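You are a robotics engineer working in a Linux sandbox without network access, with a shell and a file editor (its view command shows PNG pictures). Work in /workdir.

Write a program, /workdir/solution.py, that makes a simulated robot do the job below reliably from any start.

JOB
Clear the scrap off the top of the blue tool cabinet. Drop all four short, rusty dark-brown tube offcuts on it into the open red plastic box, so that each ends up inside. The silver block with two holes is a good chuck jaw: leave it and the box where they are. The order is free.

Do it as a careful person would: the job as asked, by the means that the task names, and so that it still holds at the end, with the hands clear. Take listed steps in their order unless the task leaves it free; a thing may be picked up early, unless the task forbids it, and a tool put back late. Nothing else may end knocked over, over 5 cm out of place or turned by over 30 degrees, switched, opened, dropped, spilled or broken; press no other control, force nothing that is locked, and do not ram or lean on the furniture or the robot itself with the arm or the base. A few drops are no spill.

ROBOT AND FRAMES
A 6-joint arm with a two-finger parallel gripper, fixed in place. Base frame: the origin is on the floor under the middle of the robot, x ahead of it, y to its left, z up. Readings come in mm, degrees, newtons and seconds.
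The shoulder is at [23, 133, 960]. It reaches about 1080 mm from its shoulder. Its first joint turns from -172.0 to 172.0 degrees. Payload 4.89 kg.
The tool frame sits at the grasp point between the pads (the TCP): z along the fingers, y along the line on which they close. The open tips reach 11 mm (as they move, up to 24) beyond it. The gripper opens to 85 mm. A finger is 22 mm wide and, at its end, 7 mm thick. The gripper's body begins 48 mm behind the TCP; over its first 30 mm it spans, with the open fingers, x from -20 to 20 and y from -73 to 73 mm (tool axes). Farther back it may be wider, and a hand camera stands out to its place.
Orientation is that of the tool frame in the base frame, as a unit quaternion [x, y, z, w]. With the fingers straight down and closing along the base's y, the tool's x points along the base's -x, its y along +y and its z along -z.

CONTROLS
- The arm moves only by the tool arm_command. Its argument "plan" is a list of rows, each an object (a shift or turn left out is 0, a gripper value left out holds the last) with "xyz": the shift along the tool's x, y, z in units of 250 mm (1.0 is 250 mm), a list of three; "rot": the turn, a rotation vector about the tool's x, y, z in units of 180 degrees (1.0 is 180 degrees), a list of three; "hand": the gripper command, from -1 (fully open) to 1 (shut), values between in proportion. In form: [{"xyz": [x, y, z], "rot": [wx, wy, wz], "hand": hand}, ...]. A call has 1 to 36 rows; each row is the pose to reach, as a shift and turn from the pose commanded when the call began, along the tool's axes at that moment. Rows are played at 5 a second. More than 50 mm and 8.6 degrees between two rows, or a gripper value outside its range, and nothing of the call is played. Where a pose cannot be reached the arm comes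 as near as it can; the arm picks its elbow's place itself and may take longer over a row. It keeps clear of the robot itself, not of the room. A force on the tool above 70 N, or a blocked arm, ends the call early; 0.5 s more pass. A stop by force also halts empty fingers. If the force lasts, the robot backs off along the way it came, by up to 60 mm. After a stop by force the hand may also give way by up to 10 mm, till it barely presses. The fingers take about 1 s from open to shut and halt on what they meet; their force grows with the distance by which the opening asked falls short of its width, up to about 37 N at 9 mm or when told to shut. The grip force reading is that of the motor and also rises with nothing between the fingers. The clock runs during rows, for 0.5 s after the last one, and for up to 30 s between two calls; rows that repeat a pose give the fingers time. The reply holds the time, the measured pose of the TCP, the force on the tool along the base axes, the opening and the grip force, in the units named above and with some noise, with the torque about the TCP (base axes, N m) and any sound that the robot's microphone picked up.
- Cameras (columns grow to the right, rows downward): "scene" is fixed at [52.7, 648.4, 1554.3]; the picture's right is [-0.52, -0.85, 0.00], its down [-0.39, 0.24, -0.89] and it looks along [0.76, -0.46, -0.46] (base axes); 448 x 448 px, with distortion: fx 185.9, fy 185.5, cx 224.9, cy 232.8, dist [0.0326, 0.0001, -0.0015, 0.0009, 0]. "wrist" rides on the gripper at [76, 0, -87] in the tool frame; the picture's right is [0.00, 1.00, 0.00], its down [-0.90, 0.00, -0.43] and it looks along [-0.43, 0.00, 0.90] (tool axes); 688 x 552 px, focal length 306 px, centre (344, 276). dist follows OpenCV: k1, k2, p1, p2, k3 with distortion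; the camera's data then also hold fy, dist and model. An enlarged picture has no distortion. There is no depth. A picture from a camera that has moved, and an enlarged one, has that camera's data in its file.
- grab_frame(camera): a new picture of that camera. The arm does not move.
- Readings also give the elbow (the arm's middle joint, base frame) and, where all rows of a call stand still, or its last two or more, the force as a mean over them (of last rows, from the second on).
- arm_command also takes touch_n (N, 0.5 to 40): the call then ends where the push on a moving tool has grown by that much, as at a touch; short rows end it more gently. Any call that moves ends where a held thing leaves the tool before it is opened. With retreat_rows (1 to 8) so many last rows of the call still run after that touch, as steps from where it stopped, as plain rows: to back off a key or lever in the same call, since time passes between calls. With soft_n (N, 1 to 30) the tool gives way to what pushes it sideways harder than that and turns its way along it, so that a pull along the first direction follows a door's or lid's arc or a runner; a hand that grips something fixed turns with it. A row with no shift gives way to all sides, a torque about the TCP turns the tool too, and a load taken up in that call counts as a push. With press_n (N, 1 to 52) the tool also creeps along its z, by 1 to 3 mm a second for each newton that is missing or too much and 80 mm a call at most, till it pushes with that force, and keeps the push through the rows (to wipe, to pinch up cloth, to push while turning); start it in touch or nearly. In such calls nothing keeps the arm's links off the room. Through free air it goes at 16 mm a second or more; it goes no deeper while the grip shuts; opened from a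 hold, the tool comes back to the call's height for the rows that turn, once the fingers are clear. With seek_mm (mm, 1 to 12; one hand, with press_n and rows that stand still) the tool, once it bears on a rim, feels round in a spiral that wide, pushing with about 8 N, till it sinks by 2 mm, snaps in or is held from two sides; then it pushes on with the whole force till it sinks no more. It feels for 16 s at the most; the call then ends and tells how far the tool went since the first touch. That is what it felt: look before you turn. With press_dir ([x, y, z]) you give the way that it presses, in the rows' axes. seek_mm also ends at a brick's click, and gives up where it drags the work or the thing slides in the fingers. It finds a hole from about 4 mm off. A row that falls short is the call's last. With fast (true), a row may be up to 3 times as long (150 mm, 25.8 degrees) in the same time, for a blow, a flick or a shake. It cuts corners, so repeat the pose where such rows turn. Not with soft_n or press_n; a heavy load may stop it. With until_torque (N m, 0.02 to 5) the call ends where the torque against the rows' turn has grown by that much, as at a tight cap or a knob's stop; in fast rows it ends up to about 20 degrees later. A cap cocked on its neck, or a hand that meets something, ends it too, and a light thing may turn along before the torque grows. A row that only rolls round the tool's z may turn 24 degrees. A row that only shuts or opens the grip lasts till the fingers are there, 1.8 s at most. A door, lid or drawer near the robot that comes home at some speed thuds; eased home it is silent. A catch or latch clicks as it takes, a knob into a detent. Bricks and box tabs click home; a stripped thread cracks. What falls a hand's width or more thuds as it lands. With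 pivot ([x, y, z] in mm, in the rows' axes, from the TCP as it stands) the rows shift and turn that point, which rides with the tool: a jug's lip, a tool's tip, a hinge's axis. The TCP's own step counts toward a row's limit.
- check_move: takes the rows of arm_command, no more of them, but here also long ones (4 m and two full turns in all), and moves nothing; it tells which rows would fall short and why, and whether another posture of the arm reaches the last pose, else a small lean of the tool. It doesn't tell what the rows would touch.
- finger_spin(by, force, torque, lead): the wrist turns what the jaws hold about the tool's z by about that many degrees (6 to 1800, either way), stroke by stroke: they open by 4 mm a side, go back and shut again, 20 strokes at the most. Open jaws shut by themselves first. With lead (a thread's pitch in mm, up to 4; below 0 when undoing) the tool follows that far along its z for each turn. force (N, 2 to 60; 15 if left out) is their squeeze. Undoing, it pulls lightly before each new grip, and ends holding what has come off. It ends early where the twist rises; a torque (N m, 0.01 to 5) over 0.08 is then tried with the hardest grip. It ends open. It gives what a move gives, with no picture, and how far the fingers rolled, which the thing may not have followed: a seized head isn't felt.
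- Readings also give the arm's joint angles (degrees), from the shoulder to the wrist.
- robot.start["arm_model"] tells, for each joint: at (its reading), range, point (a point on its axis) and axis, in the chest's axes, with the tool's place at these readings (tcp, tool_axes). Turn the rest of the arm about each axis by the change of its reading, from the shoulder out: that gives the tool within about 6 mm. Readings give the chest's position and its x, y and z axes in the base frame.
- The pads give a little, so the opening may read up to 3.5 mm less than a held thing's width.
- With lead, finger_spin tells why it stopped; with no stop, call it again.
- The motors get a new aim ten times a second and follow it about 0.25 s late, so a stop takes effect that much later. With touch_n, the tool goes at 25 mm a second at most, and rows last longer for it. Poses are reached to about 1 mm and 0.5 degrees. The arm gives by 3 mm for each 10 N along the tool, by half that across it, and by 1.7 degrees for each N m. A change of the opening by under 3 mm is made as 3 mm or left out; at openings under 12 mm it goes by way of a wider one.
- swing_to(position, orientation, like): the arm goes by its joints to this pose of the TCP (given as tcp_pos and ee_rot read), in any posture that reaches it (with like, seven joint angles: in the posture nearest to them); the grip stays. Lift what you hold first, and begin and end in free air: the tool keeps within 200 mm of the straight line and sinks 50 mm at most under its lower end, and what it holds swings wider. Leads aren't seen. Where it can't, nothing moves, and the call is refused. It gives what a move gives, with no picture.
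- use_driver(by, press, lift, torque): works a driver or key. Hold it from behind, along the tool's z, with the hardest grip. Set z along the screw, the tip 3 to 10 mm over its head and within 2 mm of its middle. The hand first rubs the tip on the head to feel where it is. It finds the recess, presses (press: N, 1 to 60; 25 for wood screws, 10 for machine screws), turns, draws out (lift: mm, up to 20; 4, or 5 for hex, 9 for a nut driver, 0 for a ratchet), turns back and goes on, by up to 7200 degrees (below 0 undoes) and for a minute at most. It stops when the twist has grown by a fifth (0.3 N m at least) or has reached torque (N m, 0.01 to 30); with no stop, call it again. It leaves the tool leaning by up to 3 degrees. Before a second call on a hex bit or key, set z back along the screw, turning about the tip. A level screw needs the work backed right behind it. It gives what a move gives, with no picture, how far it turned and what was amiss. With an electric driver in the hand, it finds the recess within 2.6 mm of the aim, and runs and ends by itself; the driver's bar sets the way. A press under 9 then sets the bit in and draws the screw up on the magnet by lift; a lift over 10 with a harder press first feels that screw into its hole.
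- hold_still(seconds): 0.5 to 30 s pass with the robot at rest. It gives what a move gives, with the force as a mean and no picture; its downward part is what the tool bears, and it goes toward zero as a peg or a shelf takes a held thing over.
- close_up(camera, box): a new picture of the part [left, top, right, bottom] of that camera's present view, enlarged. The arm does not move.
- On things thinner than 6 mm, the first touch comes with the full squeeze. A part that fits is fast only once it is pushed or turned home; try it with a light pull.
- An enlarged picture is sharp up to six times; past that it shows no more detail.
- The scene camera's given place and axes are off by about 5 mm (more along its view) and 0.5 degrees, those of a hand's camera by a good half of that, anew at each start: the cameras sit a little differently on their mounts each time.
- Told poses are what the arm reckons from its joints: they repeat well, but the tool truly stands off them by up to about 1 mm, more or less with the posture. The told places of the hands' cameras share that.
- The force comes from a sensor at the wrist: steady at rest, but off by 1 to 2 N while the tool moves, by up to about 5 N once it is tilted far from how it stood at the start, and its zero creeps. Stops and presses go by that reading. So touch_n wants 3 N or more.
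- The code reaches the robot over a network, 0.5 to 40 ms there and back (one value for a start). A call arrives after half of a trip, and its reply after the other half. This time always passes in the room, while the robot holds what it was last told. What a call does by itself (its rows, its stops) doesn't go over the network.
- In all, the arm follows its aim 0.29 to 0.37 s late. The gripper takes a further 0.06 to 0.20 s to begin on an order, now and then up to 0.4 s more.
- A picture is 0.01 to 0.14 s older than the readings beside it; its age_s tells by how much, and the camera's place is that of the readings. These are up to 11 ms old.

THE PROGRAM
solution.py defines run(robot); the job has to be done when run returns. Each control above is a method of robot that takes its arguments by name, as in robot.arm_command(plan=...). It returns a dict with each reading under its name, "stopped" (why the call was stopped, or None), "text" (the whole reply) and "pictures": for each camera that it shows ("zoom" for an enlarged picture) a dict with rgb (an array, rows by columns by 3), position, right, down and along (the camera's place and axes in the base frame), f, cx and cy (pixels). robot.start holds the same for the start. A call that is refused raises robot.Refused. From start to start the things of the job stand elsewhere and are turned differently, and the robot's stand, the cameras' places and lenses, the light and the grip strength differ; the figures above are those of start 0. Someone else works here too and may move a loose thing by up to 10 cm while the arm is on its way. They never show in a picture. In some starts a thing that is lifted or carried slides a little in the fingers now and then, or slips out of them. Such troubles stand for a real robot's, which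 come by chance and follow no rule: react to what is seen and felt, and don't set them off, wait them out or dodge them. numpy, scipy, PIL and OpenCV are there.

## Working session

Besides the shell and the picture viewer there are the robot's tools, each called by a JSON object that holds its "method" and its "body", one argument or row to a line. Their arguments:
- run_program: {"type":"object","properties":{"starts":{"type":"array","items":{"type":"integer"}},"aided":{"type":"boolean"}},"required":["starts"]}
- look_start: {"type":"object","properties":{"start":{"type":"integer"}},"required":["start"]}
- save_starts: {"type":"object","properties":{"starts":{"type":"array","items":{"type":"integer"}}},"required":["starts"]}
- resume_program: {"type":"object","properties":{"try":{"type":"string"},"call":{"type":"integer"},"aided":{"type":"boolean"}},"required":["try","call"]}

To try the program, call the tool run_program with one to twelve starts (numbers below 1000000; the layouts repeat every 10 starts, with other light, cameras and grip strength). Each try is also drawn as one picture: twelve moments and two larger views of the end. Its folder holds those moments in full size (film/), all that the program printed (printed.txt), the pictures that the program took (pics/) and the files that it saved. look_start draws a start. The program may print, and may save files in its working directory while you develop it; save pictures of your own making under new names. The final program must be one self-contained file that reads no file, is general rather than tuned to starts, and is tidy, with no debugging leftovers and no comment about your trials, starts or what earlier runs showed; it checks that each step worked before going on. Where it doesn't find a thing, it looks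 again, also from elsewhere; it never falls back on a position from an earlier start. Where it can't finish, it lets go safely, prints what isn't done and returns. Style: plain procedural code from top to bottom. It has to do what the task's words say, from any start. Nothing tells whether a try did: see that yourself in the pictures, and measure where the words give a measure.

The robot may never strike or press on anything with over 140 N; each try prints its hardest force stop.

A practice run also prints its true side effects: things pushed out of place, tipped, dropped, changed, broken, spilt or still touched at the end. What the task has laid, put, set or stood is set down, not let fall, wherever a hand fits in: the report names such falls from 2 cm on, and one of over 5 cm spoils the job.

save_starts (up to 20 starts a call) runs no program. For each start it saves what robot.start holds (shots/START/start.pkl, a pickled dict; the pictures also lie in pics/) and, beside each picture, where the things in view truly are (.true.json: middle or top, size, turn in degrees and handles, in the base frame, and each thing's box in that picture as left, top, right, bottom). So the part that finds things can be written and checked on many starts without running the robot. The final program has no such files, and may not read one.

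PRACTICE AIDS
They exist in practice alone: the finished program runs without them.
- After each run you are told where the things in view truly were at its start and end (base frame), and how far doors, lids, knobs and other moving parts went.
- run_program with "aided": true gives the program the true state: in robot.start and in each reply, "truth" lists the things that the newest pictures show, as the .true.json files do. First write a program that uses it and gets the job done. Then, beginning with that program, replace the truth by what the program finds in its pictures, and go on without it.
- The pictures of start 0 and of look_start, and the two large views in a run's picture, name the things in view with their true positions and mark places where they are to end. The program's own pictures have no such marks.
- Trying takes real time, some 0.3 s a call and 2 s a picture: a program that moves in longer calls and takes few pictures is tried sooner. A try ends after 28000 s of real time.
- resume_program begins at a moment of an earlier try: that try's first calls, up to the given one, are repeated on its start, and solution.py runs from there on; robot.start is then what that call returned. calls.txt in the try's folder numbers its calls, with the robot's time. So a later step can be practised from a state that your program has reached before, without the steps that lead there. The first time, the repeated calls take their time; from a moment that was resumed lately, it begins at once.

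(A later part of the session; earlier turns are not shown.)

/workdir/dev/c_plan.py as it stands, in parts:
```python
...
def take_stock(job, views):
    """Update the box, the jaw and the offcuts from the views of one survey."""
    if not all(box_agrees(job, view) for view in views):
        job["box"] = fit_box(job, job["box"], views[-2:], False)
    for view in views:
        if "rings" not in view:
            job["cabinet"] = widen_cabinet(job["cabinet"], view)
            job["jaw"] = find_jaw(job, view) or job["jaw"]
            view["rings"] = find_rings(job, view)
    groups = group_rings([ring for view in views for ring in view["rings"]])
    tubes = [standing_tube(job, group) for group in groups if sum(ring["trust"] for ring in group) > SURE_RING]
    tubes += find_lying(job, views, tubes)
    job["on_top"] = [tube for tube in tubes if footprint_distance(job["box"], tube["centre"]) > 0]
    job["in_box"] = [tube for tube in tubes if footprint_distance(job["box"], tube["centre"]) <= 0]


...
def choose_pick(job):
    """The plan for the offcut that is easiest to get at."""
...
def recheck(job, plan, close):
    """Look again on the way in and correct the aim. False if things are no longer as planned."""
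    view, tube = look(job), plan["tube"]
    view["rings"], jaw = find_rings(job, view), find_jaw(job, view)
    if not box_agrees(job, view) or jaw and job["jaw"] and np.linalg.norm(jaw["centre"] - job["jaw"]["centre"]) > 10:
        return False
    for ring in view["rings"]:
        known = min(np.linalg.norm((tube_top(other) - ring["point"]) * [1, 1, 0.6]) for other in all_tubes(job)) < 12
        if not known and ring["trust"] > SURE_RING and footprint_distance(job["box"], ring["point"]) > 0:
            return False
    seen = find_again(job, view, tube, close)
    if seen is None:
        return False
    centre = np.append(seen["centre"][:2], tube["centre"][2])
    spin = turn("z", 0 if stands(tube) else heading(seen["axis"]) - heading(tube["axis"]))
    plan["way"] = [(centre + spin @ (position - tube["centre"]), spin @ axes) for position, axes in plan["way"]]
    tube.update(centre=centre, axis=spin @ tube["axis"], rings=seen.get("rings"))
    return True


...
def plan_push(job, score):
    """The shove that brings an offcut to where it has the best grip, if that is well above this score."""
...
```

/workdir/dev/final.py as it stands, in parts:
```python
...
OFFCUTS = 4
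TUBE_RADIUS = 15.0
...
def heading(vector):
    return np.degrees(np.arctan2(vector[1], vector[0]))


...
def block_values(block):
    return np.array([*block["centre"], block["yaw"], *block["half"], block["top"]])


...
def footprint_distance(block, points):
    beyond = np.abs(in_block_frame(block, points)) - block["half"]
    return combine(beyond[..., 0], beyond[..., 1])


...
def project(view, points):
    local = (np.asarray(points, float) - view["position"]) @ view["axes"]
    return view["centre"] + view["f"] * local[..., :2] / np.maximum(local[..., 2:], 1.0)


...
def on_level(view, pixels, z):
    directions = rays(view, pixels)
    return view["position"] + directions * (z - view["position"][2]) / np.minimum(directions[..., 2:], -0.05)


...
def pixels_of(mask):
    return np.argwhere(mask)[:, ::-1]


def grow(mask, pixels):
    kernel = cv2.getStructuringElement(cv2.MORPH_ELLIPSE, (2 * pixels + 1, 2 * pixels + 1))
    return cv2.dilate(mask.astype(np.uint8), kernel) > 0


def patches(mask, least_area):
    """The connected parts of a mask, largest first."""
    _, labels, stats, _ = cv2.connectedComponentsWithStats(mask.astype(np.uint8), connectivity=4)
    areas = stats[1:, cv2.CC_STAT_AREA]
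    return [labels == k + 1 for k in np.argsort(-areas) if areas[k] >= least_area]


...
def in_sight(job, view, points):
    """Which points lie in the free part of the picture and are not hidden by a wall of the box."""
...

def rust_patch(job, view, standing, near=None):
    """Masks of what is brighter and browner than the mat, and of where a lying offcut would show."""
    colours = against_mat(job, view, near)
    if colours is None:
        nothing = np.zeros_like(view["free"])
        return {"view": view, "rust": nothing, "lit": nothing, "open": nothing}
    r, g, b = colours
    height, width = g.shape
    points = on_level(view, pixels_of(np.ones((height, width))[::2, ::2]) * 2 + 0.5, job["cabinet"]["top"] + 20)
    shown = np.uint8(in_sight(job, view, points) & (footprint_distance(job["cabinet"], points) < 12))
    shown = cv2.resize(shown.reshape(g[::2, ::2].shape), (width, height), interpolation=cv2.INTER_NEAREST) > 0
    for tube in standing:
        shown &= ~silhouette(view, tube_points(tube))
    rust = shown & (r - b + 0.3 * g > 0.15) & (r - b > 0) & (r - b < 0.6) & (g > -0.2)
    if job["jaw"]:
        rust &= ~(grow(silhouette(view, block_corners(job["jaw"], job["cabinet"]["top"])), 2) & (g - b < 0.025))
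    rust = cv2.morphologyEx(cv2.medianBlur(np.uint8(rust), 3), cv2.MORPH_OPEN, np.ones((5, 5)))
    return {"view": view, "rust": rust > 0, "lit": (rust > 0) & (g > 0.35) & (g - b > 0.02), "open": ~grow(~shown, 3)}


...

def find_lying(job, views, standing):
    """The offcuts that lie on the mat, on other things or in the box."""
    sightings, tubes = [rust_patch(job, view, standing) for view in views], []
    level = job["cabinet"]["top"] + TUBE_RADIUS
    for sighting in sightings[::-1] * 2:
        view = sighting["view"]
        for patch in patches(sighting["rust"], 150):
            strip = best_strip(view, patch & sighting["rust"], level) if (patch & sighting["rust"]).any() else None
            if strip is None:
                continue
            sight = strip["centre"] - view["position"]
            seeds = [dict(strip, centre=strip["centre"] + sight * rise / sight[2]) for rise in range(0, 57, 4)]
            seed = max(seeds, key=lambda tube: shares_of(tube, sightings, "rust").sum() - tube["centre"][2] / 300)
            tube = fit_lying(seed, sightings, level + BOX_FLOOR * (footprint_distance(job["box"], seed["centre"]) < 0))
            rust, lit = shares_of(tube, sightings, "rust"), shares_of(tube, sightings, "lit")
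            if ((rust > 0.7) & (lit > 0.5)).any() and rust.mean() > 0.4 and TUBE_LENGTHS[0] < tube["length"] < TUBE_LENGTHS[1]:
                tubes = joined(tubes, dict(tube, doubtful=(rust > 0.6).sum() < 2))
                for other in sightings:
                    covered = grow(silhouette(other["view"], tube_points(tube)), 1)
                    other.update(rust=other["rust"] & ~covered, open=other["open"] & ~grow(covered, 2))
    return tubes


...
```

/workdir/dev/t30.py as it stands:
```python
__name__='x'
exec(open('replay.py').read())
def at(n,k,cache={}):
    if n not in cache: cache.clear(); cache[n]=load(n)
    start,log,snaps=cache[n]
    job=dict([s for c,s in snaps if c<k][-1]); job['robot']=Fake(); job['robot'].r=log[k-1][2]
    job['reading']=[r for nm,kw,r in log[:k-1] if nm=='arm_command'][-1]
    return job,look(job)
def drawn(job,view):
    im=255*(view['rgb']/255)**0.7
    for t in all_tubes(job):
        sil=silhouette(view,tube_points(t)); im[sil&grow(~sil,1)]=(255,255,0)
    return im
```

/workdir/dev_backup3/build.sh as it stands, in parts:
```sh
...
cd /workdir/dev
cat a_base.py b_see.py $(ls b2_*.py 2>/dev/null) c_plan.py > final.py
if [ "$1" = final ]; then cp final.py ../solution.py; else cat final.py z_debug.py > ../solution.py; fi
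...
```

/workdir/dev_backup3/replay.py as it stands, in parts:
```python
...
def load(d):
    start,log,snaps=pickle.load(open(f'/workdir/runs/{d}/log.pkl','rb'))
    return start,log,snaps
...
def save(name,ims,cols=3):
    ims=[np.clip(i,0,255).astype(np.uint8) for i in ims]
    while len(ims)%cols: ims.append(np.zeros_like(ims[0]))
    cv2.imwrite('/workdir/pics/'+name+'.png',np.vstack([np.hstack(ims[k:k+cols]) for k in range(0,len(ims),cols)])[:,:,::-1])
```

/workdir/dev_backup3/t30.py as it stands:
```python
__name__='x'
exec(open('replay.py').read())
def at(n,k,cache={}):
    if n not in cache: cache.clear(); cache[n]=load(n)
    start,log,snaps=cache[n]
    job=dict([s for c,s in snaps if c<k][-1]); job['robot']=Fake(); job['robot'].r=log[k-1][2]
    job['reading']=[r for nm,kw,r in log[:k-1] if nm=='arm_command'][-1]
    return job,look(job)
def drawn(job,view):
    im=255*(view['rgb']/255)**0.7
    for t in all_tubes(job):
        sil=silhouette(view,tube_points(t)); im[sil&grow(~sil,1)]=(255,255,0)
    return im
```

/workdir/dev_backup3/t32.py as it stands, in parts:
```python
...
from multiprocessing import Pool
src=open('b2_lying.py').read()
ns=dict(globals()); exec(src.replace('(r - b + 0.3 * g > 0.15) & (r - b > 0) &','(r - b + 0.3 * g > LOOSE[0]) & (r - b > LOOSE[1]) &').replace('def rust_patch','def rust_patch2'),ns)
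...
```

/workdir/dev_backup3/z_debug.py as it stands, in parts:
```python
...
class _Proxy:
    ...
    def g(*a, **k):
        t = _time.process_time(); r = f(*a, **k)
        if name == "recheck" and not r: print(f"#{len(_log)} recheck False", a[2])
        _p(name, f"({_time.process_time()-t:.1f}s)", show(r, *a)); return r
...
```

{"method": "run_program", "body": {
  "starts": [50,51,52,53,54,55,56,57,58,59]
}}

```text
start 50: the program ran to its end; ended at 637 s after 194 calls; force stops 0; side effects: offcut on the floor; offcut was dropped, not set down; picture: runs/025_start50/film.png
truly, at the start (base frame, mm): rusty offcut middle [743.0, 9.0, 985.0], turned 22.0 degrees; scrap box middle [760.0, -246.0, 1045.0], turned 0.0 degrees; rusty offcut middle [576.0, 48.0, 989.0], turned -63.0 degrees; rusty offcut middle [657.0, 165.0, 1005.0], turned -90.0 degrees; rusty offcut middle [611.0, 167.0, 997.0], turned -4.0 degrees
truly, at the end (base frame, mm): rusty offcut middle [740.0, -218.0, 979.0], turned -33.0 degrees; scrap box middle [760.0, -246.0, 1045.0], turned 0.0 degrees; rusty offcut middle [189.0, -62.0, 61.0], turned -93.0 degrees; rusty offcut middle [668.0, 206.0, 15.0], turned 171.0 degrees; rusty offcut middle [798.0, -189.0, 979.0], turned 3.0 degrees
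truly, parts that move: top tool cabinet drawer slides from 0 (shut) to 375 (open) mm: 0 at the start, 0 to 0 on the way, -0 at the end; second tool cabinet drawer slides from 0 (shut) to 375 (open) mm: 0 at the start, 0 to 0 on the way, 0 at the end; third tool cabinet drawer slides from 0 (shut) to 375 (open) mm: 0 at the start, 0 to 0 on the way, 0 at the end; fourth tool cabinet drawer slides from 0 (shut) to 375 (open) mm: 0 at the start, 0 to 0 on the way, 0 at the end
push None
push None
push None
Not done: 2 of 4 offcuts seen in the box, 0 on the cabinet.

start 51: the program ran to its end; ended at 1068 s after 316 calls; force stops 0; side effects: none; picture: runs/025_start51/film.png
truly, at the start (base frame, mm): rusty offcut middle [864.0, 208.0, 985.0], turned -98.0 degrees; scrap box middle [814.0, -230.0, 1045.0], turned 0.0 degrees; rusty offcut middle [563.0, 45.0, 989.0], turned -176.0 degrees; rusty offcut middle [939.0, 205.0, 1005.0], turned -158.0 degrees; rusty offcut middle [569.0, 128.0, 997.0], turned -8.0 degrees
truly, at the end (base frame, mm): rusty offcut middle [828.0, -139.0, 979.0], turned 18.0 degrees; scrap box middle [814.0, -230.0, 1045.0], turned 0.0 degrees; rusty offcut middle [938.0, -5.0, 975.0], turned -112.0 degrees; rusty offcut middle [776.0, -166.0, 979.0], turned -156.0 degrees; rusty offcut middle [778.0, -273.0, 979.0], turned -143.0 degrees
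truly, parts that move: top tool cabinet drawer slides from 0 (shut) to 375 (open) mm: 0 at the start, 0 to 0 on the way, 0 at the end; second tool cabinet drawer slides from 0 (shut) to 375 (open) mm: 0 at the start, 0 to 0 on the way, 0 at the end; third tool cabinet drawer slides from 0 (shut) to 375 (open) mm: 0 at the start, 0 to 0 on the way, 0 at the end; fourth tool cabinet drawer slides from 0 (shut) to 375 (open) mm: 0 at the start, 0 to 0 on the way, 0 at the end
#83 [649.1, 29.6, 1222.1] w=0.0 : the held thing left the to
#180 [682.8, 61.4, 1122.8] w=0.0  the held thing left the too
#231 [776.0, 27.7, 1114.8] w=19.2  the held thing left the too
push None
push None
push None
Not done: 3 of 4 offcuts seen in the box, 0 on the cabinet.

start 52: the program ran to its end; ended at 479 s after 164 calls; force stops 0; side effects: none; picture: runs/025_start52/film.png
truly, at the start (base frame, mm): rusty offcut middle [750.0, 137.0, 985.0], turned 172.0 degrees; scrap box middle [625.0, -280.0, 1045.0], turned 0.0 degrees; rusty offcut middle [597.0, 88.0, 989.0], turned 22.0 degrees; rusty offcut middle [834.0, -46.0, 1005.0], turned -90.0 degrees; rusty offcut middle [577.0, 159.0, 997.0], turned 73.0 degrees; soft chuck jaw middle [615.0, 40.0, 980.0], turned 0.0 degrees
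truly, at the end (base frame, mm): rusty offcut middle [655.0, -285.0, 979.0], turned 154.0 degrees; scrap box middle [625.0, -281.0, 1045.0], turned 0.0 degrees; rusty offcut middle [663.0, -374.0, 1009.0], turned -86.0 degrees; rusty offcut middle [612.0, -189.0, 979.0], turned 90.0 degrees; soft chuck jaw middle [615.0, 40.0, 980.0], turned 0.0 degrees
truly, parts that move: top tool cabinet drawer slides from 0 (shut) to 375 (open) mm: 0 at the start, 0 to 0 on the way, 0 at the end; second tool cabinet drawer slides from 0 (shut) to 375 (open) mm: 0 at the start, 0 to 0 on the way, 0 at the end; third tool cabinet drawer slides from 0 (shut) to 375 (open) mm: 0 at the start, 0 to 0 on the way, 0 at the end; fourth tool cabinet drawer slides from 0 (shut) to 375 (open) mm: 0 at the start, 0 to 0 on the way, 0 at the end
#10 recheck False True
Done: all 4 offcuts are in the box.

start 53: the program ran to its end; ended at 919 s after 267 calls; force stops 0; side effects: offcut on the floor; picture: runs/025_start53/film.png
truly, at the start (base frame, mm): rusty offcut middle [719.0, 156.0, 985.0], turned 99.0 degrees; scrap box middle [760.0, -241.0, 1045.0], turned 0.0 degrees; rusty offcut middle [579.0, 103.0, 989.0], turned -89.0 degrees; rusty offcut middle [959.0, 27.0, 1005.0], turned -81.0 degrees; rusty offcut middle [634.0, 65.0, 997.0], turned -8.0 degrees
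truly, at the end (base frame, mm): rusty offcut middle [719.0, -186.0, 979.0], turned 0.0 degrees; scrap box middle [760.0, -244.0, 1045.0], turned 0.0 degrees; rusty offcut middle [725.0, -324.0, 979.0], turned 153.0 degrees; rusty offcut middle [948.0, 796.0, 15.0], turned -8.0 degrees; soft chuck jaw middle [750.0, 81.0, 980.0], turned -2.0 degrees
truly, parts that move: top tool cabinet drawer slides from 0 (shut) to 375 (open) mm: 0 at the start, 0 to 0 on the way, 0 at the end; second tool cabinet drawer slides from 0 (shut) to 375 (open) mm: 0 at the start, 0 to 0 on the way, 0 at the end; third tool cabinet drawer slides from 0 (shut) to 375 (open) mm: 0 at the start, 0 to 0 on the way, 0 at the end; fourth tool cabinet drawer slides from 0 (shut) to 375 (open) mm: 0 at the start, 0 to 0 on the way, 0 at the end
search 4.0
push None
push None
push None
Not done: 3 of 4 offcuts seen in the box, 0 on the cabinet.

start 54: the program ran to its end; ended at 410 s after 143 calls; force stops 0; side effects: none; picture: runs/025_start54/film.png
truly, at the start (base frame, mm): rusty offcut middle [753.0, -43.0, 985.0], turned -91.0 degrees; scrap box middle [632.0, -282.0, 1045.0], turned 180.0 degrees; rusty offcut middle [553.0, -51.0, 989.0], turned 175.0 degrees; rusty offcut middle [811.0, -11.0, 1005.0], turned -161.0 degrees; rusty offcut middle [509.0, 18.0, 997.0], turned -110.0 degrees; soft chuck jaw middle [586.0, 40.0, 980.0], turned 0.0 degrees
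truly, at the end (base frame, mm): rusty offcut middle [591.0, -270.0, 979.0], turned -160.0 degrees; scrap box middle [632.0, -282.0, 1045.0], turned 180.0 degrees; rusty offcut middle [583.0, -383.0, 979.0], turned -133.0 degrees; rusty offcut middle [671.0, -296.0, 979.0], turned 2.0 degrees; rusty offcut middle [622.0, -190.0, 979.0], turned -98.0 degrees; soft chuck jaw middle [585.0, 41.0, 980.0], turned 0.0 degrees; top tool cabinet drawer middle [561.0, -150.0, 872.0], slid to 0.0 (shut 0.0, open 375.0)
truly, parts that move: top tool cabinet drawer slides from 0 (shut) to 375 (open) mm: 0 at the start, 0 to 0 on the way, 0 at the end; second tool cabinet drawer slides from 0 (shut) to 375 (open) mm: 0 at the start, 0 to 0 on the way, 0 at the end; third tool cabinet drawer slides from 0 (shut) to 375 (open) mm: 0 at the start, 0 to 0 on the way, 0 at the end; fourth tool cabinet drawer slides from 0 (shut) to 375 (open) mm: 0 at the start, 0 to 0 on the way, 0 at the end
Done: all 4 offcuts are in the box.

start 55: the program ran to its end; ended at 449 s after 161 calls; force stops 0; side effects: none; picture: runs/025_start55/film.png
truly, at the start (base frame, mm): rusty offcut middle [797.0, 187.0, 985.0], turned -66.0 degrees; scrap box middle [747.0, -230.0, 1045.0], turned 0.0 degrees; rusty offcut middle [544.0, 163.0, 989.0], turned -117.0 degrees; rusty offcut middle [717.0, 143.0, 1005.0], turned -119.0 degrees; rusty offcut middle [621.0, 50.0, 997.0], turned 3.0 degrees
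truly, at the end (base frame, mm): rusty offcut middle [787.0, -139.0, 979.0], turned 110.0 degrees; scrap box middle [747.0, -232.0, 1045.0], turned 0.0 degrees; rusty offcut middle [737.0, -215.0, 979.0], turned -86.0 degrees; rusty offcut middle [691.0, -150.0, 979.0], turned 131.0 degrees; rusty offcut middle [794.0, -283.0, 979.0], turned 32.0 degrees; soft chuck jaw middle [735.0, 101.0, 980.0], turned 10.0 degrees; top tool cabinet drawer middle [611.0, -100.0, 872.0], slid to 0.0 (shut 0.0, open 375.0)
truly, parts that move: top tool cabinet drawer slides from 0 (shut) to 375 (open) mm: 0 at the start, 0 to 0 on the way, 0 at the end; second tool cabinet drawer slides from 0 (shut) to 375 (open) mm: 0 at the start, 0 to 0 on the way, 0 at the end; third tool cabinet drawer slides from 0 (shut) to 375 (open) mm: 0 at the start, 0 to 0 on the way, 0 at the end; fourth tool cabinet drawer slides from 0 (shut) to 375 (open) mm: 0 at the start, 0 to 0 on the way, 0 at the end
#53 [812.7, 103.8, 1072.1] w=0.0  the held thing left the too
Done: all 4 offcuts are in the box.

start 56: the program ran to its end; ended at 490 s after 160 calls; force stops 0; side effects: none; picture: runs/025_start56/film.png
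truly, at the start (base frame, mm): rusty offcut middle [797.0, 150.0, 985.0], turned 16.0 degrees; scrap box middle [753.0, -241.0, 1045.0], turned -180.0 degrees; rusty offcut middle [546.0, -105.0, 989.0], turned 45.0 degrees; rusty offcut middle [690.0, -4.0, 1005.0], turned -175.0 degrees; rusty offcut middle [526.0, -17.0, 997.0], turned 31.0 degrees
truly, at the end (base frame, mm): rusty offcut middle [712.0, -145.0, 979.0], turned 7.0 degrees; scrap box middle [753.0, -241.0, 1045.0], turned -180.0 degrees; rusty offcut middle [792.0, -149.0, 979.0], turned 73.0 degrees; rusty offcut middle [711.0, -334.0, 979.0], turned 112.0 degrees; rusty offcut middle [722.0, -242.0, 979.0], turned 31.0 degrees; soft chuck jaw middle [728.0, 40.0, 980.0], turned 0.0 degrees
truly, parts that move: top tool cabinet drawer slides from 0 (shut) to 375 (open) mm: 0 at the start, 0 to 0 on the way, 0 at the end; second tool cabinet drawer slides from 0 (shut) to 375 (open) mm: 0 at the start, 0 to 0 on the way, 0 at the end; third tool cabinet drawer slides from 0 (shut) to 375 (open) mm: 0 at the start, 0 to 0 on the way, 0 at the end; fourth tool cabinet drawer slides from 0 (shut) to 375 (open) mm: 0 at the start, 0 to 0 on the way, 0 at the end
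Done: all 4 offcuts are in the box.

start 57: the program ran to its end; ended at 803 s after 244 calls; force stops 0; side effects: none; picture: runs/025_start57/film.png
truly, at the start (base frame, mm): rusty offcut middle [714.0, -19.0, 985.0], turned 45.0 degrees; scrap box middle [826.0, -330.0, 1045.0], turned 0.0 degrees; rusty offcut middle [563.0, -283.0, 989.0], turned 144.0 degrees; rusty offcut middle [801.0, -66.0, 1005.0], turned -156.0 degrees; rusty offcut middle [589.0, 8.0, 997.0], turned 166.0 degrees
truly, at the end (base frame, mm): rusty offcut middle [845.0, -287.0, 979.0], turned 32.0 degrees; scrap box middle [828.0, -331.0, 1045.0], turned 0.0 degrees; rusty offcut middle [786.0, -294.0, 979.0], turned -155.0 degrees; rusty offcut middle [852.0, -200.0, 1009.0], turned -14.0 degrees; rusty offcut middle [759.0, -239.0, 979.0], turned -52.0 degrees; soft chuck jaw middle [816.0, -10.0, 980.0], turned 0.0 degrees; top tool cabinet drawer middle [661.0, -200.0, 872.0], slid to 0.0 (shut 0.0, open 375.0)
truly, parts that move: top tool cabinet drawer slides from 0 (shut) to 375 (open) mm: 0 at the start, 0 to 0 on the way, 0 at the end; second tool cabinet drawer slides from 0 (shut) to 375 (open) mm: 0 at the start, 0 to 0 on the way, 0 at the end; third tool cabinet drawer slides from 0 (shut) to 375 (open) mm: 0 at the start, 0 to 0 on the way, 0 at the end; fourth tool cabinet drawer slides from 0 (shut) to 375 (open) mm: 0 at the start, 0 to 0 on the way, 0 at the end
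#10 recheck False True
#126 recheck False False
Done: all 4 offcuts are in the box.

start 58: the program ran to its end; ended at 489 s after 171 calls; force stops 0; side effects: none; picture: runs/025_start58/film.png
truly, at the start (base frame, mm): rusty offcut middle [780.0, -88.0, 985.0], turned -26.0 degrees; scrap box middle [705.0, -293.0, 1045.0], turned -87.0 degrees; rusty offcut middle [625.0, 74.0, 989.0], turned -156.0 degrees; rusty offcut middle [891.0, -27.0, 1005.0], turned -49.0 degrees; rusty offcut middle [626.0, -2.0, 997.0], turned -63.0 degrees
truly, at the end (base frame, mm): rusty offcut middle [772.0, -249.0, 979.0], turned 97.0 degrees; scrap box middle [705.0, -293.0, 1045.0], turned -87.0 degrees; rusty offcut middle [718.0, -326.0, 979.0], turned -67.0 degrees; rusty offcut middle [642.0, -251.0, 979.0], turned -93.0 degrees; rusty offcut middle [625.0, -341.0, 979.0], turned -161.0 degrees
truly, parts that move: top tool cabinet drawer slides from 0 (shut) to 375 (open) mm: 0 at the start, 0 to 0 on the way, 0 at the end; second tool cabinet drawer slides from 0 (shut) to 375 (open) mm: 0 at the start, 0 to 0 on the way, 0 at the end; third tool cabinet drawer slides from 0 (shut) to 375 (open) mm: 0 at the start, 0 to 0 on the way, 0 at the end; fourth tool cabinet drawer slides from 0 (shut) to 375 (open) mm: 0 at the start, 0 to 0 on the way, 0 at the end
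#108 [740.6, -60.0, 1093.8] w=0.0 : the held thing left the to
Done: all 4 offcuts are in the box.

start 59: the program ran to its end; ended at 397 s after 130 calls; force stops 0; side effects: none; picture: runs/025_start59/film.png
truly, at the start (base frame, mm): rusty offcut middle [885.0, -228.0, 985.0], turned -98.0 degrees; scrap box middle [650.0, -256.0, 1045.0], turned -177.0 degrees; rusty offcut middle [707.0, 6.0, 989.0], turned -58.0 degrees; rusty offcut middle [664.0, 129.0, 1005.0], turned -20.0 degrees; rusty offcut middle [549.0, 141.0, 997.0], turned 94.0 degrees
truly, at the end (base frame, mm): rusty offcut middle [641.0, -296.0, 979.0], turned -51.0 degrees; scrap box middle [660.0, -229.0, 1045.0], turned -173.0 degrees; rusty offcut middle [606.0, -207.0, 979.0], turned -49.0 degrees; rusty offcut middle [687.0, -138.0, 979.0], turned -45.0 degrees; rusty offcut middle [728.0, -224.0, 979.0], turned 72.0 degrees; soft chuck jaw middle [700.0, 74.0, 980.0], turned 0.0 degrees; top tool cabinet drawer middle [611.0, -150.0, 872.0], slid to 0.0 (shut 0.0, open 375.0)
truly, parts that move: top tool cabinet drawer slides from 0 (shut) to 375 (open) mm: 0 at the start, 0 to 0 on the way, 0 at the end; second tool cabinet drawer slides from 0 (shut) to 375 (open) mm: 0 at the start, 0 to 0 on the way, 0 at the end; third tool cabinet drawer slides from 0 (shut) to 375 (open) mm: 0 at the start, 0 to 0 on the way, 0 at the end; fourth tool cabinet drawer slides from 0 (shut) to 375 (open) mm: 0 at the start, 0 to 0 on the way, 0 at the end
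search 3.6
push None
Done: all 4 offcuts are in the box.
```

```bash
cd /workdir/dev; cp final_v022.py ../solution.py; sed -i 's/>12\]/>12] if old and now else []/; s/DROP (\\d+) (\\\[.\*\\\])/DROP (\\d+) (\\[.*?\\])/' t28.py; python3 t28.py 025; grep -h "^DROP" /workdir/runs/025*/log.txt | awk '{s+=$NF;n++} END{print n, s/n}'; grep -E "^(take_stock|DROP|choose|plan_push)" /workdir/runs/025_start51/log.txt | sed 's/| cab.*//' | cut -c1-200 | tail -22 | uniq | cut -c1-150 | head -12
```

```text
025_start50
  12 S57 h97 edge 54 box 96 jaw 115 -> LOST
  35 S90 h152 edge 100 box 126 jaw 54 -> LOST
  58 S75 h233 edge 116 box 60 jaw 69 ->  L d37 edge 88 box 36;
  81 S50 h153 edge 190 box 35 jaw 68 ->  L d45 edge 173 box 31;
025_start51
  12 S57 h267 edge 177 box 6 jaw 109 ->  L d211 edge 48 box 25;
  35 S73L45 h175 edge 150 box 80 jaw 79 ->  L d54 edge 97 box 71; L d253 edge 39 box 24;
  58 S51L52 h267 edge 187 box 72 jaw 46 -> LOST L d46 edge 176 box 83;
  105 S91 h173 edge 142 box 69 jaw 90 ->  S d32 edge 171 box 83;
  128 S90 h296 edge 148 box 47 jaw 96 ->  L d83 edge 89 box 112;
025_start52
  21 S52 h223 edge 168 box 69 jaw 68 ->  L d27 edge 141 box 69;
  34  h112 edge 32 box 228 jaw 90 -> 
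  47 S58 h264 edge 194 box 31 jaw 81 ->  S d33 edge 194 box 64;
  60  h146 edge 52 box 64 jaw 187 -> 
  73 S75 h157 edge 126 box 134 jaw -3 ->  L d115 edge 27 box 232;
  120 S58 h166 edge 194 box 65 jaw 51 ->  L d35 edge 159 box 69;
025_start53
  12 S73 h278 edge 142 box 10 jaw 97 -> LOST
  35 S56 h157 edge 140 box 80 jaw 37 ->  L d39 edge 147 box 73;
  58 S49 h266 edge 98 box 56 jaw 86 ->  S d23 edge 95 box 79;
  81 S46 h197 edge 105 box 77 jaw 71 ->  S d48 edge 96 box 124;
  104 S47 h244 edge 117 box 79 jaw 59 ->  L d18 edge 117 box 98;
  127 S88L60L52 h293 edge 112 box 47 jaw 97 ->  L d169 edge 156 box 58; L d105 edge 189 box 31; L d241 edge 89 box 97;
025_start54
  12 S75 h160 edge 135 box 79 jaw 26 ->  L d71 edge 68 box 102;
  25 S91 h138 edge 148 box 111 jaw 81 ->  S d40 edge 136 box 97;
  38 S90 h293 edge 219 box 26 jaw 88 ->  L d95 edge 160 box 100;
  85 S51 h264 edge 219 box 2 jaw 110 ->  L d170 edge 97 box 163;
  115 S58 h191 edge 113 box 33 jaw 73 ->  L d44 edge 155 box 21;
025_start55
  12 S58 h194 edge 191 box 69 jaw 36 ->  L d39 edge 179 box 73;
  25 S51 h267 edge 168 box 72 jaw 33 ->  L d141 edge 63 box 166;
  38 S90 h296 edge 168 box 50 jaw 57 ->  L d32 edge 162 box 82;
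  82 S74L68 h280 edge 123 box 21 jaw 120 ->  S d172 edge 150 box 74; L d251 edge 64 box 48;
  97 S74 h280 edge 168 box 47 jaw 71 ->  L d46 edge 122 box 49;
025_start56
  12 S50 h265 edge 140 box 81 jaw 56 ->  S d1 edge 141 box 80;
  25 S75 h173 edge 61 box 57 jaw 143 ->  L d40 edge 63 box 50;
  38  h108 edge 140 box 81 jaw 58 -> 
  51 S49 h265 edge 140 box 81 jaw 58 ->  L d89 edge 54 box 167;
  100 S56 h135 edge 59 box 54 jaw 190 ->  L d31 edge 46 box 67;
  130 S90 h283 edge 181 box 40 jaw 32 ->  L d131 edge 80 box 98;
025_start57
  21 S55 h154 edge 64 box 72 jaw 370 ->  S d41 edge 82 box 54;
  34 S50 h264 edge 184 box 5 jaw 111 -> LOST
  57 S73 h182 edge 168 box 68 jaw 77 ->  L d72 edge 96 box 75;
  107 L50 h117 edge 82 box 53 jaw 393 -> LOST
  146 S59 h264 edge 108 box 27 jaw 384 ->  L d330 edge 186 box 39; L d106 edge 41 box 64;
  196 S91L74 h185 edge 189 box 71 jaw 35 ->  S d37 edge 173 box 87; L d182 edge 209 box -73;
025_start58
  12 S74 h207 edge 193 box 57 jaw 62 ->  L d79 edge 140 box 134;
  27 S59 h141 edge 139 box 119 jaw 67 ->  S d60 edge 80 box 130;
  42 S60 h140 edge 102 box 88 jaw 108 ->  L d47 edge 59 box 110;
  57 S92 h294 edge 216 box 9 jaw 106 ->  L d110 edge 121 box 61;
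  72 S51 h202 edge 193 box 54 jaw 61 ->  L d163 edge 52 box 129;
025_start59
  12 S76 h169 edge 131 box 90 jaw 47 ->  L d29 edge 130 box 107;
  25 S95 h293 edge 181 box 25 jaw 85 ->  L d78 edge 137 box 87;
  55 S64 h138 edge 166 box 64 jaw 50 ->  L d28 edge 153 box 40;
  102 S50 h146 edge 44 box 85 jaw 320 ->  L d51 edge 65 box 62;
52 12.8462
take_stock (2.4s) top  | in L[ 780.6 -172.6  982. ]L94@110 L[ 777.7 -272.2  982. ]L67@125 L[ 828.9 -144.1  982. ]L36@110 
take_stock (2.3s) top  | in L[ 777.  -271.5  982. ]L73@125 L[ 777.  -165.2  982. ]L89@111 L[ 827.2 -138.9  982. ]L48@108 
take_stock (3.8s) top  | in L[ 777.  -271.5  982. ]L73@125 L[ 777.  -165.2  982. ]L89@111 L[ 827.2 -138.9  982. ]L48@108 
take_stock (4.2s) top  | in L[ 777.2 -271.7  982. ]L73@125 L[ 777.2 -165.4  982. ]L89@111 L[ 827.3 -139.3  982. ]L48@109 
take_stock (5.5s) top  | in L[ 786.9 -285.8  982. ]L37@127 L[ 828.9 -144.4  982. ]L37@112 L[ 777.2 -165.4  982. ]L89@111 
take_stock (5.9s) top  | in L[ 777. -166.  982.]L89@112 L[ 826.6 -139.9  982. ]L49@107 L[ 777.2 -272.3  982. ]L73@125 
choose_pick (0.0s) None
plan_push (0.0s) None
take_stock (2.0s) top  | in L[ 778.3 -165.9  982. ]L87@110 L[ 777.8 -272.5  982. ]L67@127 L[ 828.9 -143.7  982. ]L38@109 
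take_stock (2.2s) top  | in L[ 776.7 -272.1  982. ]L73@126 L[ 776.9 -165.6  982. ]L90@111 L[ 827.2 -139.1  982. ]L49@108 
take_stock (3.8s) top  | in L[ 776.7 -272.1  982. ]L73@126 L[ 776.9 -165.6  982. ]L90@111 L[ 827.2 -139.1  982. ]L49@108 
take_stock (4.0s) top  | in L[ 776.9 -272.2  982. ]L73@126 L[ 777.1 -165.7  982. ]L90@111 L[ 827.4 -139.5  982. ]L48@108 
```

```bash
cd /workdir/dev; grep -E "^(take_stock|DROP|choose|plan_push|plan_drop)|  #.* (t=|touch)" /workdir/runs/025_start59/log.txt | sed 's/take_stock.*| cab \[[^]]*\]//; s/stopped in row.*/STOP/' | cut -c1-150 | sed -n '/#8[0-9] /,$p' | head -48
cat > t37.py <<'EOF'
exec(open('t30.py').read())
n='025_start51'; start,log,snaps=load(n); ims=[]
ks=[k for k in range(1,len(log)+1) if log[k-1][0]=='grab_frame'][-8:]
for k in ks:
    job,view=at(n,k)
    im=255*(view['rgb']/255)**0.6; p=rust_patch(job,view,[]); m=p['rust']; im[p['open']&grow(~p['open'],1)]=(0,200,255); im[m&grow(~m,1)]=(0,255,0)
    u,v=np.clip(project(view,np.array([938,-5,975.])).round().astype(int),[50,50],[688-50,552-50])
    ims.append(cv2.resize(im[v-50:v+50,u-50:u+50],None,fx=3,fy=3,interpolation=cv2.INTER_NEAREST)); print(view['position'].round().tolist(),end=' ')
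print(block_values(job['cabinet']))
save('rf',ims,4)
EOF
python3 t37.py
```

```text
  #80 t=228.1 rows=9  tcp=[788.1, -0.0, 1216.4] w=54.3 g=0.0 f=[0.5, 0.9, 0.2]  
  #82 t=237.4 rows=6 touch tcp=[787.4, -2.5, 1019.3] w=54.3 g=0.0 f=[0.2, 0.6, 0.6]  
  #84 t=240.5 rows=4 touch tcp=[784.0, -3.3, 982.7] w=54.3 g=0.0 f=[0.1, 0.6, 1.1] STOP
  #85 t=241.5 rows=2  tcp=[783.8, -3.3, 986.8] w=54.3 g=0.1 f=[0.0, 1.0, -0.6]  
  #86 t=243.4 rows=3  tcp=[783.5, -3.2, 987.1] w=29.7 g=30.0 f=[0.3, 1.2, 0.4]  
  #87 t=246.3 rows=11  tcp=[783.7, -3.3, 1215.7] w=29.7 g=29.5 f=[-0.1, 0.7, -0.7]  
plan_drop (0.2s) 1 [ 604.8 -223.1  991.1] z [-0.22, -0.17, -0.96]
  #88 t=249.1 rows=10  tcp=[604.8, -223.1, 1219.1] w=29.7 g=29.6 f=[0.5, 1.4, -1.0]  
  #90 t=259.3 rows=7 touch tcp=[604.8, -223.9, 990.9] w=29.7 g=29.8 f=[0.7, 0.7, 1.3] STOP
  #91 t=261.0 rows=3  tcp=[604.7, -223.9, 991.0] w=48.8 g=0.1 f=[0.4, 0.3, 0.8]  
  #92 t=263.4 rows=9  tcp=[605.0, -222.2, 1219.8] w=48.8 g=0.2 f=[0.1, 0.6, -0.2]  
  #93 t=266.5 rows=9  tcp=[709.4, 20.9, 1298.0] w=85.1 g=0.2 f=[0.3, -0.8, -0.2]  
  #95 t=269.1 rows=6  tcp=[796.0, -121.9, 1300.5] w=85.1 g=0.0 f=[-0.2, -0.3, 0.9]  
 box [ 648.6 -260.4    3.5  151.7  201.3 1125.8] jaw [697.7  73.7]
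choose_pick (3.1s) S[ 884.9 -229.4  979.9]L50 score 5.9 open 46 z [0.16, -0.23, -0.96] yaw -56 [ 884.9 -229.4  986. ] [ 884.9 -229.4 1218.8]
  #97 t=275.5 rows=7  tcp=[885.8, -229.5, 1218.4] w=46.4 g=0.1 f=[-1.0, 0.8, 1.6]  
  #99 t=283.9 rows=6 touch tcp=[883.7, -227.4, 1039.7] w=46.4 g=0.0 f=[-0.6, 0.9, 0.9]  
  #101 t=287.5 rows=4 touch tcp=[884.3, -227.3, 985.7] w=46.4 g=0.2 f=[-0.1, 0.2, 0.8]  
  #102 t=290.1 rows=3  tcp=[884.4, -227.3, 985.9] w=29.7 g=30.1 f=[-0.1, 0.1, 1.5]  
DROP 102 [884.0, -227.0, 1106.0] rows 8
  #103 t=292.9 rows=11  tcp=[884.3, -227.4, 1218.9] w=44.0 g=0.0 f=[-0.8, 0.9, 0.8]  
  #104 t=294.1 rows=3  tcp=[884.2, -227.4, 1219.1] w=47.3 g=0.0 f=[-1.0, 0.8, 0.7]  
  #105 t=295.2 rows=2  tcp=[883.5, -226.7, 1218.6] w=47.3 g=0.0 f=[-0.1, 0.3, 1.1]  
  #106 t=298.4 rows=9  tcp=[708.8, 20.1, 1298.8] w=85.1 g=0.0 f=[0.6, -0.2, 0.0]  
  #108 t=300.9 rows=6  tcp=[797.8, -121.6, 1299.2] w=85.1 g=0.0 f=[0.0, -0.3, 0.7]  
 box [ 648.6 -260.4    3.5  151.7  201.3 1125.8] jaw [697.8  74.4]
choose_pick (27.7s) L[ 863.2 -273.1  970. ]L52@29 score 1.8 open 44.0 z [0.0, -0.16, -0.99] yaw -141 [ 859.7 -272.7  984.7] [ 887.8  -20.6 1217.5]
plan_push (2.6s) None
  #110 t=333.4 rows=9  tcp=[887.2, -20.5, 1218.8] w=44.0 g=0.0 f=[-0.7, -0.1, 1.4]  
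  #112 t=347.5 rows=10 touch tcp=[858.2, -270.3, 1018.9] w=44.0 g=0.0 f=[0.2, 0.8, 0.3]  
  #114 t=350.6 rows=4 touch tcp=[858.7, -269.7, 986.0] w=44.0 g=0.0 f=[0.6, 0.4, 1.0] STOP
  #115 t=351.7 rows=2  tcp=[858.7, -269.6, 987.3] w=44.0 g=0.1 f=[-0.2, 0.0, 0.1]  
  #116 t=354.4 rows=3  tcp=[858.8, -269.7, 987.4] w=29.7 g=29.6 f=[-0.1, 0.0, -0.1]  
  #117 t=358.2 rows=16  tcp=[855.5, -16.3, 1217.0] w=29.7 g=30.3 f=[-0.6, -0.1, 0.8]  
plan_drop (0.4s) 1 [ 637.2 -301.1  992.1] z [-0.07, -0.06, -1.0]
  #118 t=361.6 rows=12  tcp=[637.5, -300.2, 1221.6] w=29.7 g=29.6 f=[0.4, 0.2, -0.9]  
  #120 t=372.0 rows=7 touch tcp=[636.4, -301.3, 991.4] w=29.7 g=29.6 f=[0.7, -0.7, 0.7] STOP
  #121 t=373.6 rows=3  tcp=[636.4, -301.3, 991.4] w=49.5 g=0.1 f=[0.8, -0.1, 0.3]  
  #122 t=376.0 rows=9  tcp=[637.6, -301.1, 1221.1] w=49.5 g=0.0 f=[0.6, 0.0, -0.7]  
  #123 t=379.4 rows=10  tcp=[709.7, 20.1, 1299.1] w=85.1 g=0.0 f=[0.7, -0.5, 0.0]  
  #125 t=382.3 rows=6  tcp=[795.8, -122.4, 1299.9] w=85.1 g=0.0 f=[0.4, -0.3, 0.4]  
 box [ 658.3 -229.5    6.8  151.7  201.3 1125.8] jaw [697.7  74. ]
  #127 t=390.3 rows=26  tcp=[725.9, -323.2, 1300.6] w=85.1 g=0.1 f=[0.3, -0.8, 0.3]  
 box [ 658.3 -229.5    6.8  151.7  201.3 1125.8] jaw [697.7  74. ]
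  #129 t=396.8 rows=20  tcp=[551.8, -98.1, 1298.5] w=85.1 g=0.0 f=[0.5, -0.3, 0.3]  
 box [ 658.3 -229.5    6.8  151.7  201.3 1125.8] jaw [699.3  74.9]
[717.0, -137.0, 1395.0] [634.0, -66.0, 1393.0] [718.0, 147.0, 1394.0] [718.0, -351.0, 1392.0] [717.0, 6.0, 1393.0] [636.0, -421.0, 1395.0] [801.0, 146.0, 1396.0] [717.0, -138.0, 1395.0] [ 759.8 -101.3   90.1  328.6  218.   963. ]
```

View /workdir/pics/rf.png

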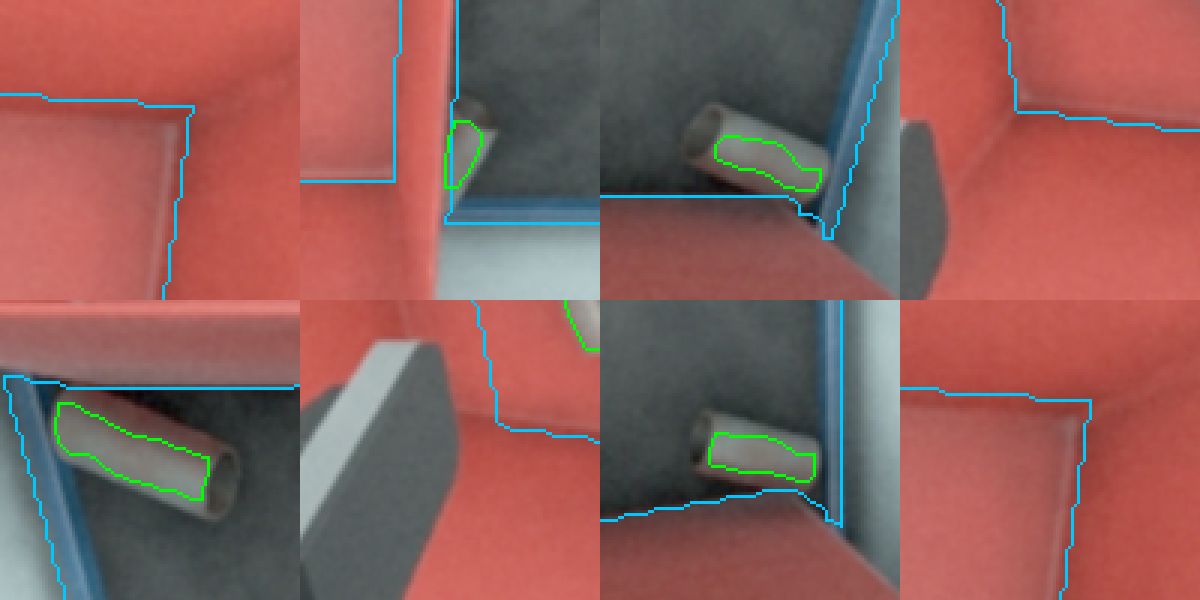

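```bash
cd /workdir/dev; python3 - <<'EOF'
s=open('c_plan.py').read()
s=s.replace('''    plan["way"] = [(centre + spin @ (position - tube["centre"]), spin @ axes) for position, axes in plan["way"]]''','''    plan["way"][:2] = [(centre + spin @ (position - tube["centre"]), spin @ axes) for position, axes in plan["way"][:2]]''')
s=s.replace('''    tubes += find_lying(job, views, tubes)
''','''    tubes += find_lying(job, views, tubes)
    for spot in faint_spots(job, views, tubes) if len(tubes) < OFFCUTS < len(views) else []:
        tubes += find_lying(job, views, tubes, spot)
''')
open('c_plan.py','w').write(s)
s=open('b2_lying.py').read()
s=s.replace('''def rust_patch(job, view, standing, near=None):
    """Masks of what is brighter and browner than the mat, and of where a lying offcut would show."""''','''def rust_patch(job, view, known, near=None):
    """Masks of what is brighter and browner than the mat (near a place), and of where a lying offcut would show."""''')
s=s.replace('''    shown = np.uint8(in_sight(job, view, points) & (footprint_distance(job["cabinet"], points) < 12))
    shown = cv2.resize(shown.reshape(g[::2, ::2].shape), (width, height), interpolation=cv2.INTER_NEAREST) > 0
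    for tube in standing:''','''    shown = in_sight(job, view, points) & (footprint_distance(job["cabinet"], points) < 12)
    if near is not None:
        shown &= np.linalg.norm(points - near, axis=1) < 100
    shown = cv2.resize(np.uint8(shown).reshape(g[::2, ::2].shape), (width, height), interpolation=cv2.INTER_NEAREST) > 0
    for tube in known:''')
s=s.replace('''def find_lying(job, views, standing):
    """The offcuts that lie on the mat, on other things or in the box."""
    sightings, tubes = [rust_patch(job, view, standing) for view in views], []''','''def faint_spots(job, views, known):
    """Places on the mat where several views show something brown that is no known offcut."""
    seen = [on_level(view, pixels_of(patch).mean(0), job["cabinet"]["top"] + TUBE_RADIUS)
            for view in views for patch in patches(rust_patch(job, view, known)["rust"], 60)]
    spots = []
    for spot in seen:
        repeated = sum(np.linalg.norm(spot - other) < 25 for other in seen) > 1
        new = all(np.linalg.norm(spot - other) > 40 for other in spots + [tube["centre"] for tube in known])
        if repeated and new and footprint_distance(job["box"], spot) > 0 > footprint_distance(job["cabinet"], spot):
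            spots.append(spot)
    return spots


def find_lying(job, views, known, near=None):
    """Further offcuts that lie on the mat, on other things or in the box. Near a given place, shade is allowed for."""
    sightings, tubes = [rust_patch(job, view, known, near) for view in views], []''')
open('b2_lying.py','w').write(s)
EOF
cat a_base.py b_see.py b2_lying.py c_plan.py > final.py
cat > t38.py <<'EOF'
# surveys that ended short of four: what does the second pass add?
exec(open('t30.py').read())
import os,sys
for d in sorted(glob.glob('/workdir/runs/02[3-5]*'))+sorted(glob.glob('/workdir/runs/01[5-9]*'))+sorted(glob.glob('/workdir/runs/020*')):
    n=os.path.basename(d)
    if not os.path.exists(d+'/log.pkl'): continue
    start,log,snaps=load(n); done=0
    for i in range(len(snaps)-1,0,-1):
        c,s=snaps[i]
        if len(s['on_top'])+len(s['in_box'])>=4 or done>=2: continue
        ks=[]; k=c
        while log[k-1][0]=='grab_frame' and len(ks)<8 and log[k-2][2]['tcp_pos'][2]>1270: ks.append(k); k-=2
        if len(ks)<7 or (i+1<len(snaps) and snaps[i+1][0]-c<=2 and snaps[i+1][0]>c and len(ks)<8): continue
        done+=1
        views=[at(n,k)[1] for k in ks[::-1]]; job=dict(at(n,c)[0],**s); known=s['on_top']+s['in_box']; t=time.time()
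        spots=faint_spots(job,views,known); new=[]
        for sp in spots: new+=find_lying(job,views,known+new,sp)
        print(n,c,len(known),[sp[:2].round().tolist() for sp in spots],'->',[(x['centre'].round().tolist(),round(x['length']),round(heading(x['axis']))) for x in new],f'{time.time()-t:.1f}s')
        if new and done==1:
            job['on_top']=job['on_top']+new; job['failed']=[]; p=choose_pick(job); print('   plan',p and p['score'],'push',plan_push(job,p['score'] if p else 0) is not None)
EOF
time python3 t38.py 2>&1 | tail -40
```

```text
023_start29 226 3 [] -> [] 0.6s
023_start29 224 3 [] -> [] 0.6s
023_start50 243 2 [[568.0, -238.0], [575.0, -279.0]] -> [] 1.7s
023_start50 241 2 [[568.0, -238.0], [575.0, -279.0]] -> [] 1.5s
023_start51 255 3 [[593.0, -77.0]] -> [] 2.2s
023_start51 253 3 [[595.0, -80.0]] -> [] 2.3s
023_start52 295 3 [] -> [] 0.5s
023_start52 293 3 [] -> [] 0.6s
023_start55 337 3 [[540.0, -81.0]] -> [] 1.1s
023_start55 335 3 [[535.0, -85.0]] -> [] 2.1s
023_start56 276 3 [[778.0, -13.0], [545.0, -126.0]] -> [([773.0, -14.0, 976.0], 90, 13)] 1.4s
   plan 3.397673217782589 push True
024_start29 204 2 [[832.0, -92.0]] -> [([826.0, -93.0, 977.0], 41, 173)] 1.2s
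   plan None push False
024_start29 198 3 [[832.0, -93.0]] -> [([826.0, -93.0, 977.0], 40, 173)] 1.1s
024_start50 294 3 [] -> [] 0.6s
024_start50 292 3 [] -> [] 0.6s
024_start51 154 2 [[594.0, -75.0]] -> [] 1.1s
024_start51 152 2 [[590.0, -76.0]] -> [] 1.1s
024_start52 273 2 [] -> [] 0.6s
024_start52 271 2 [] -> [] 0.5s
024_start53 247 3 [[608.0, -469.0]] -> [] 1.0s
024_start53 245 3 [[608.0, -469.0]] -> [] 1.1s
024_start55 311 3 [[525.0, -230.0], [542.0, -73.0]] -> [] 3.2s
024_start55 309 3 [[545.0, -77.0], [525.0, -230.0]] -> [] 3.1s
024_start56 144 0 [[552.0, -290.0], [541.0, -132.0]] -> [] 1.9s
024_start56 142 0 [[539.0, -122.0], [552.0, -290.0]] -> [] 1.4s
024_start57 121 3 [[584.0, -178.0], [594.0, -275.0]] -> [] 1.3s
024_start57 95 3 [[589.0, -176.0]] -> [] 0.9s
025_start50 194 2 [[572.0, -247.0], [586.0, -297.0]] -> [] 1.5s
025_start50 192 2 [[572.0, -247.0], [586.0, -297.0]] -> [] 1.5s
025_start51 316 3 [[937.0, 0.0], [589.0, -87.0]] -> [([937.0, -4.0, 978.0], 57, 158)] 4.0s
   plan 1.5328014076773258 push False
025_start51 314 3 [[596.0, -80.0], [941.0, -8.0]] -> [([937.0, -4.0, 978.0], 57, 159)] 3.2s
025_start53 267 3 [] -> [] 0.5s
025_start53 265 3 [] -> [] 0.5s
025_start57 140 3 [[792.0, -91.0]] -> [([791.0, -91.0, 975.0], 50, 155)] 1.1s
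   plan 11.494543383637378 push False
025_start57 74 3 [[792.0, -91.0]] -> [([791.0, -91.0, 975.0], 50, 155)] 1.1s
real	2m7.520s
user	2m2.242s
sys	0m4.198s
```

```bash
cd /workdir/dev; python3 - <<'EOF'
s=open('c_plan.py').read()
s=s.replace('''    for spot in faint_spots(job, views, tubes) if len(tubes) < OFFCUTS < len(views) else []:
        tubes += find_lying(job, views, tubes, spot)
''','''    if len(tubes) < OFFCUTS and len(views) >= 4:
        for spot in faint_spots(job, views, tubes):
            tubes += find_lying(job, views, tubes, spot)
''')
open('c_plan.py','w').write(s)
EOF
cat a_base.py b_see.py b2_lying.py c_plan.py > final.py
(cat final.py; printf '\n\ndef carry_way(job, plan):\n    return plan["way"]\n'; cat x_drop2.py z_debug.py) > ../solution.py; python3 -m py_compile ../solution.py; rm -rf ../__pycache__
```

```text
(no output)
```

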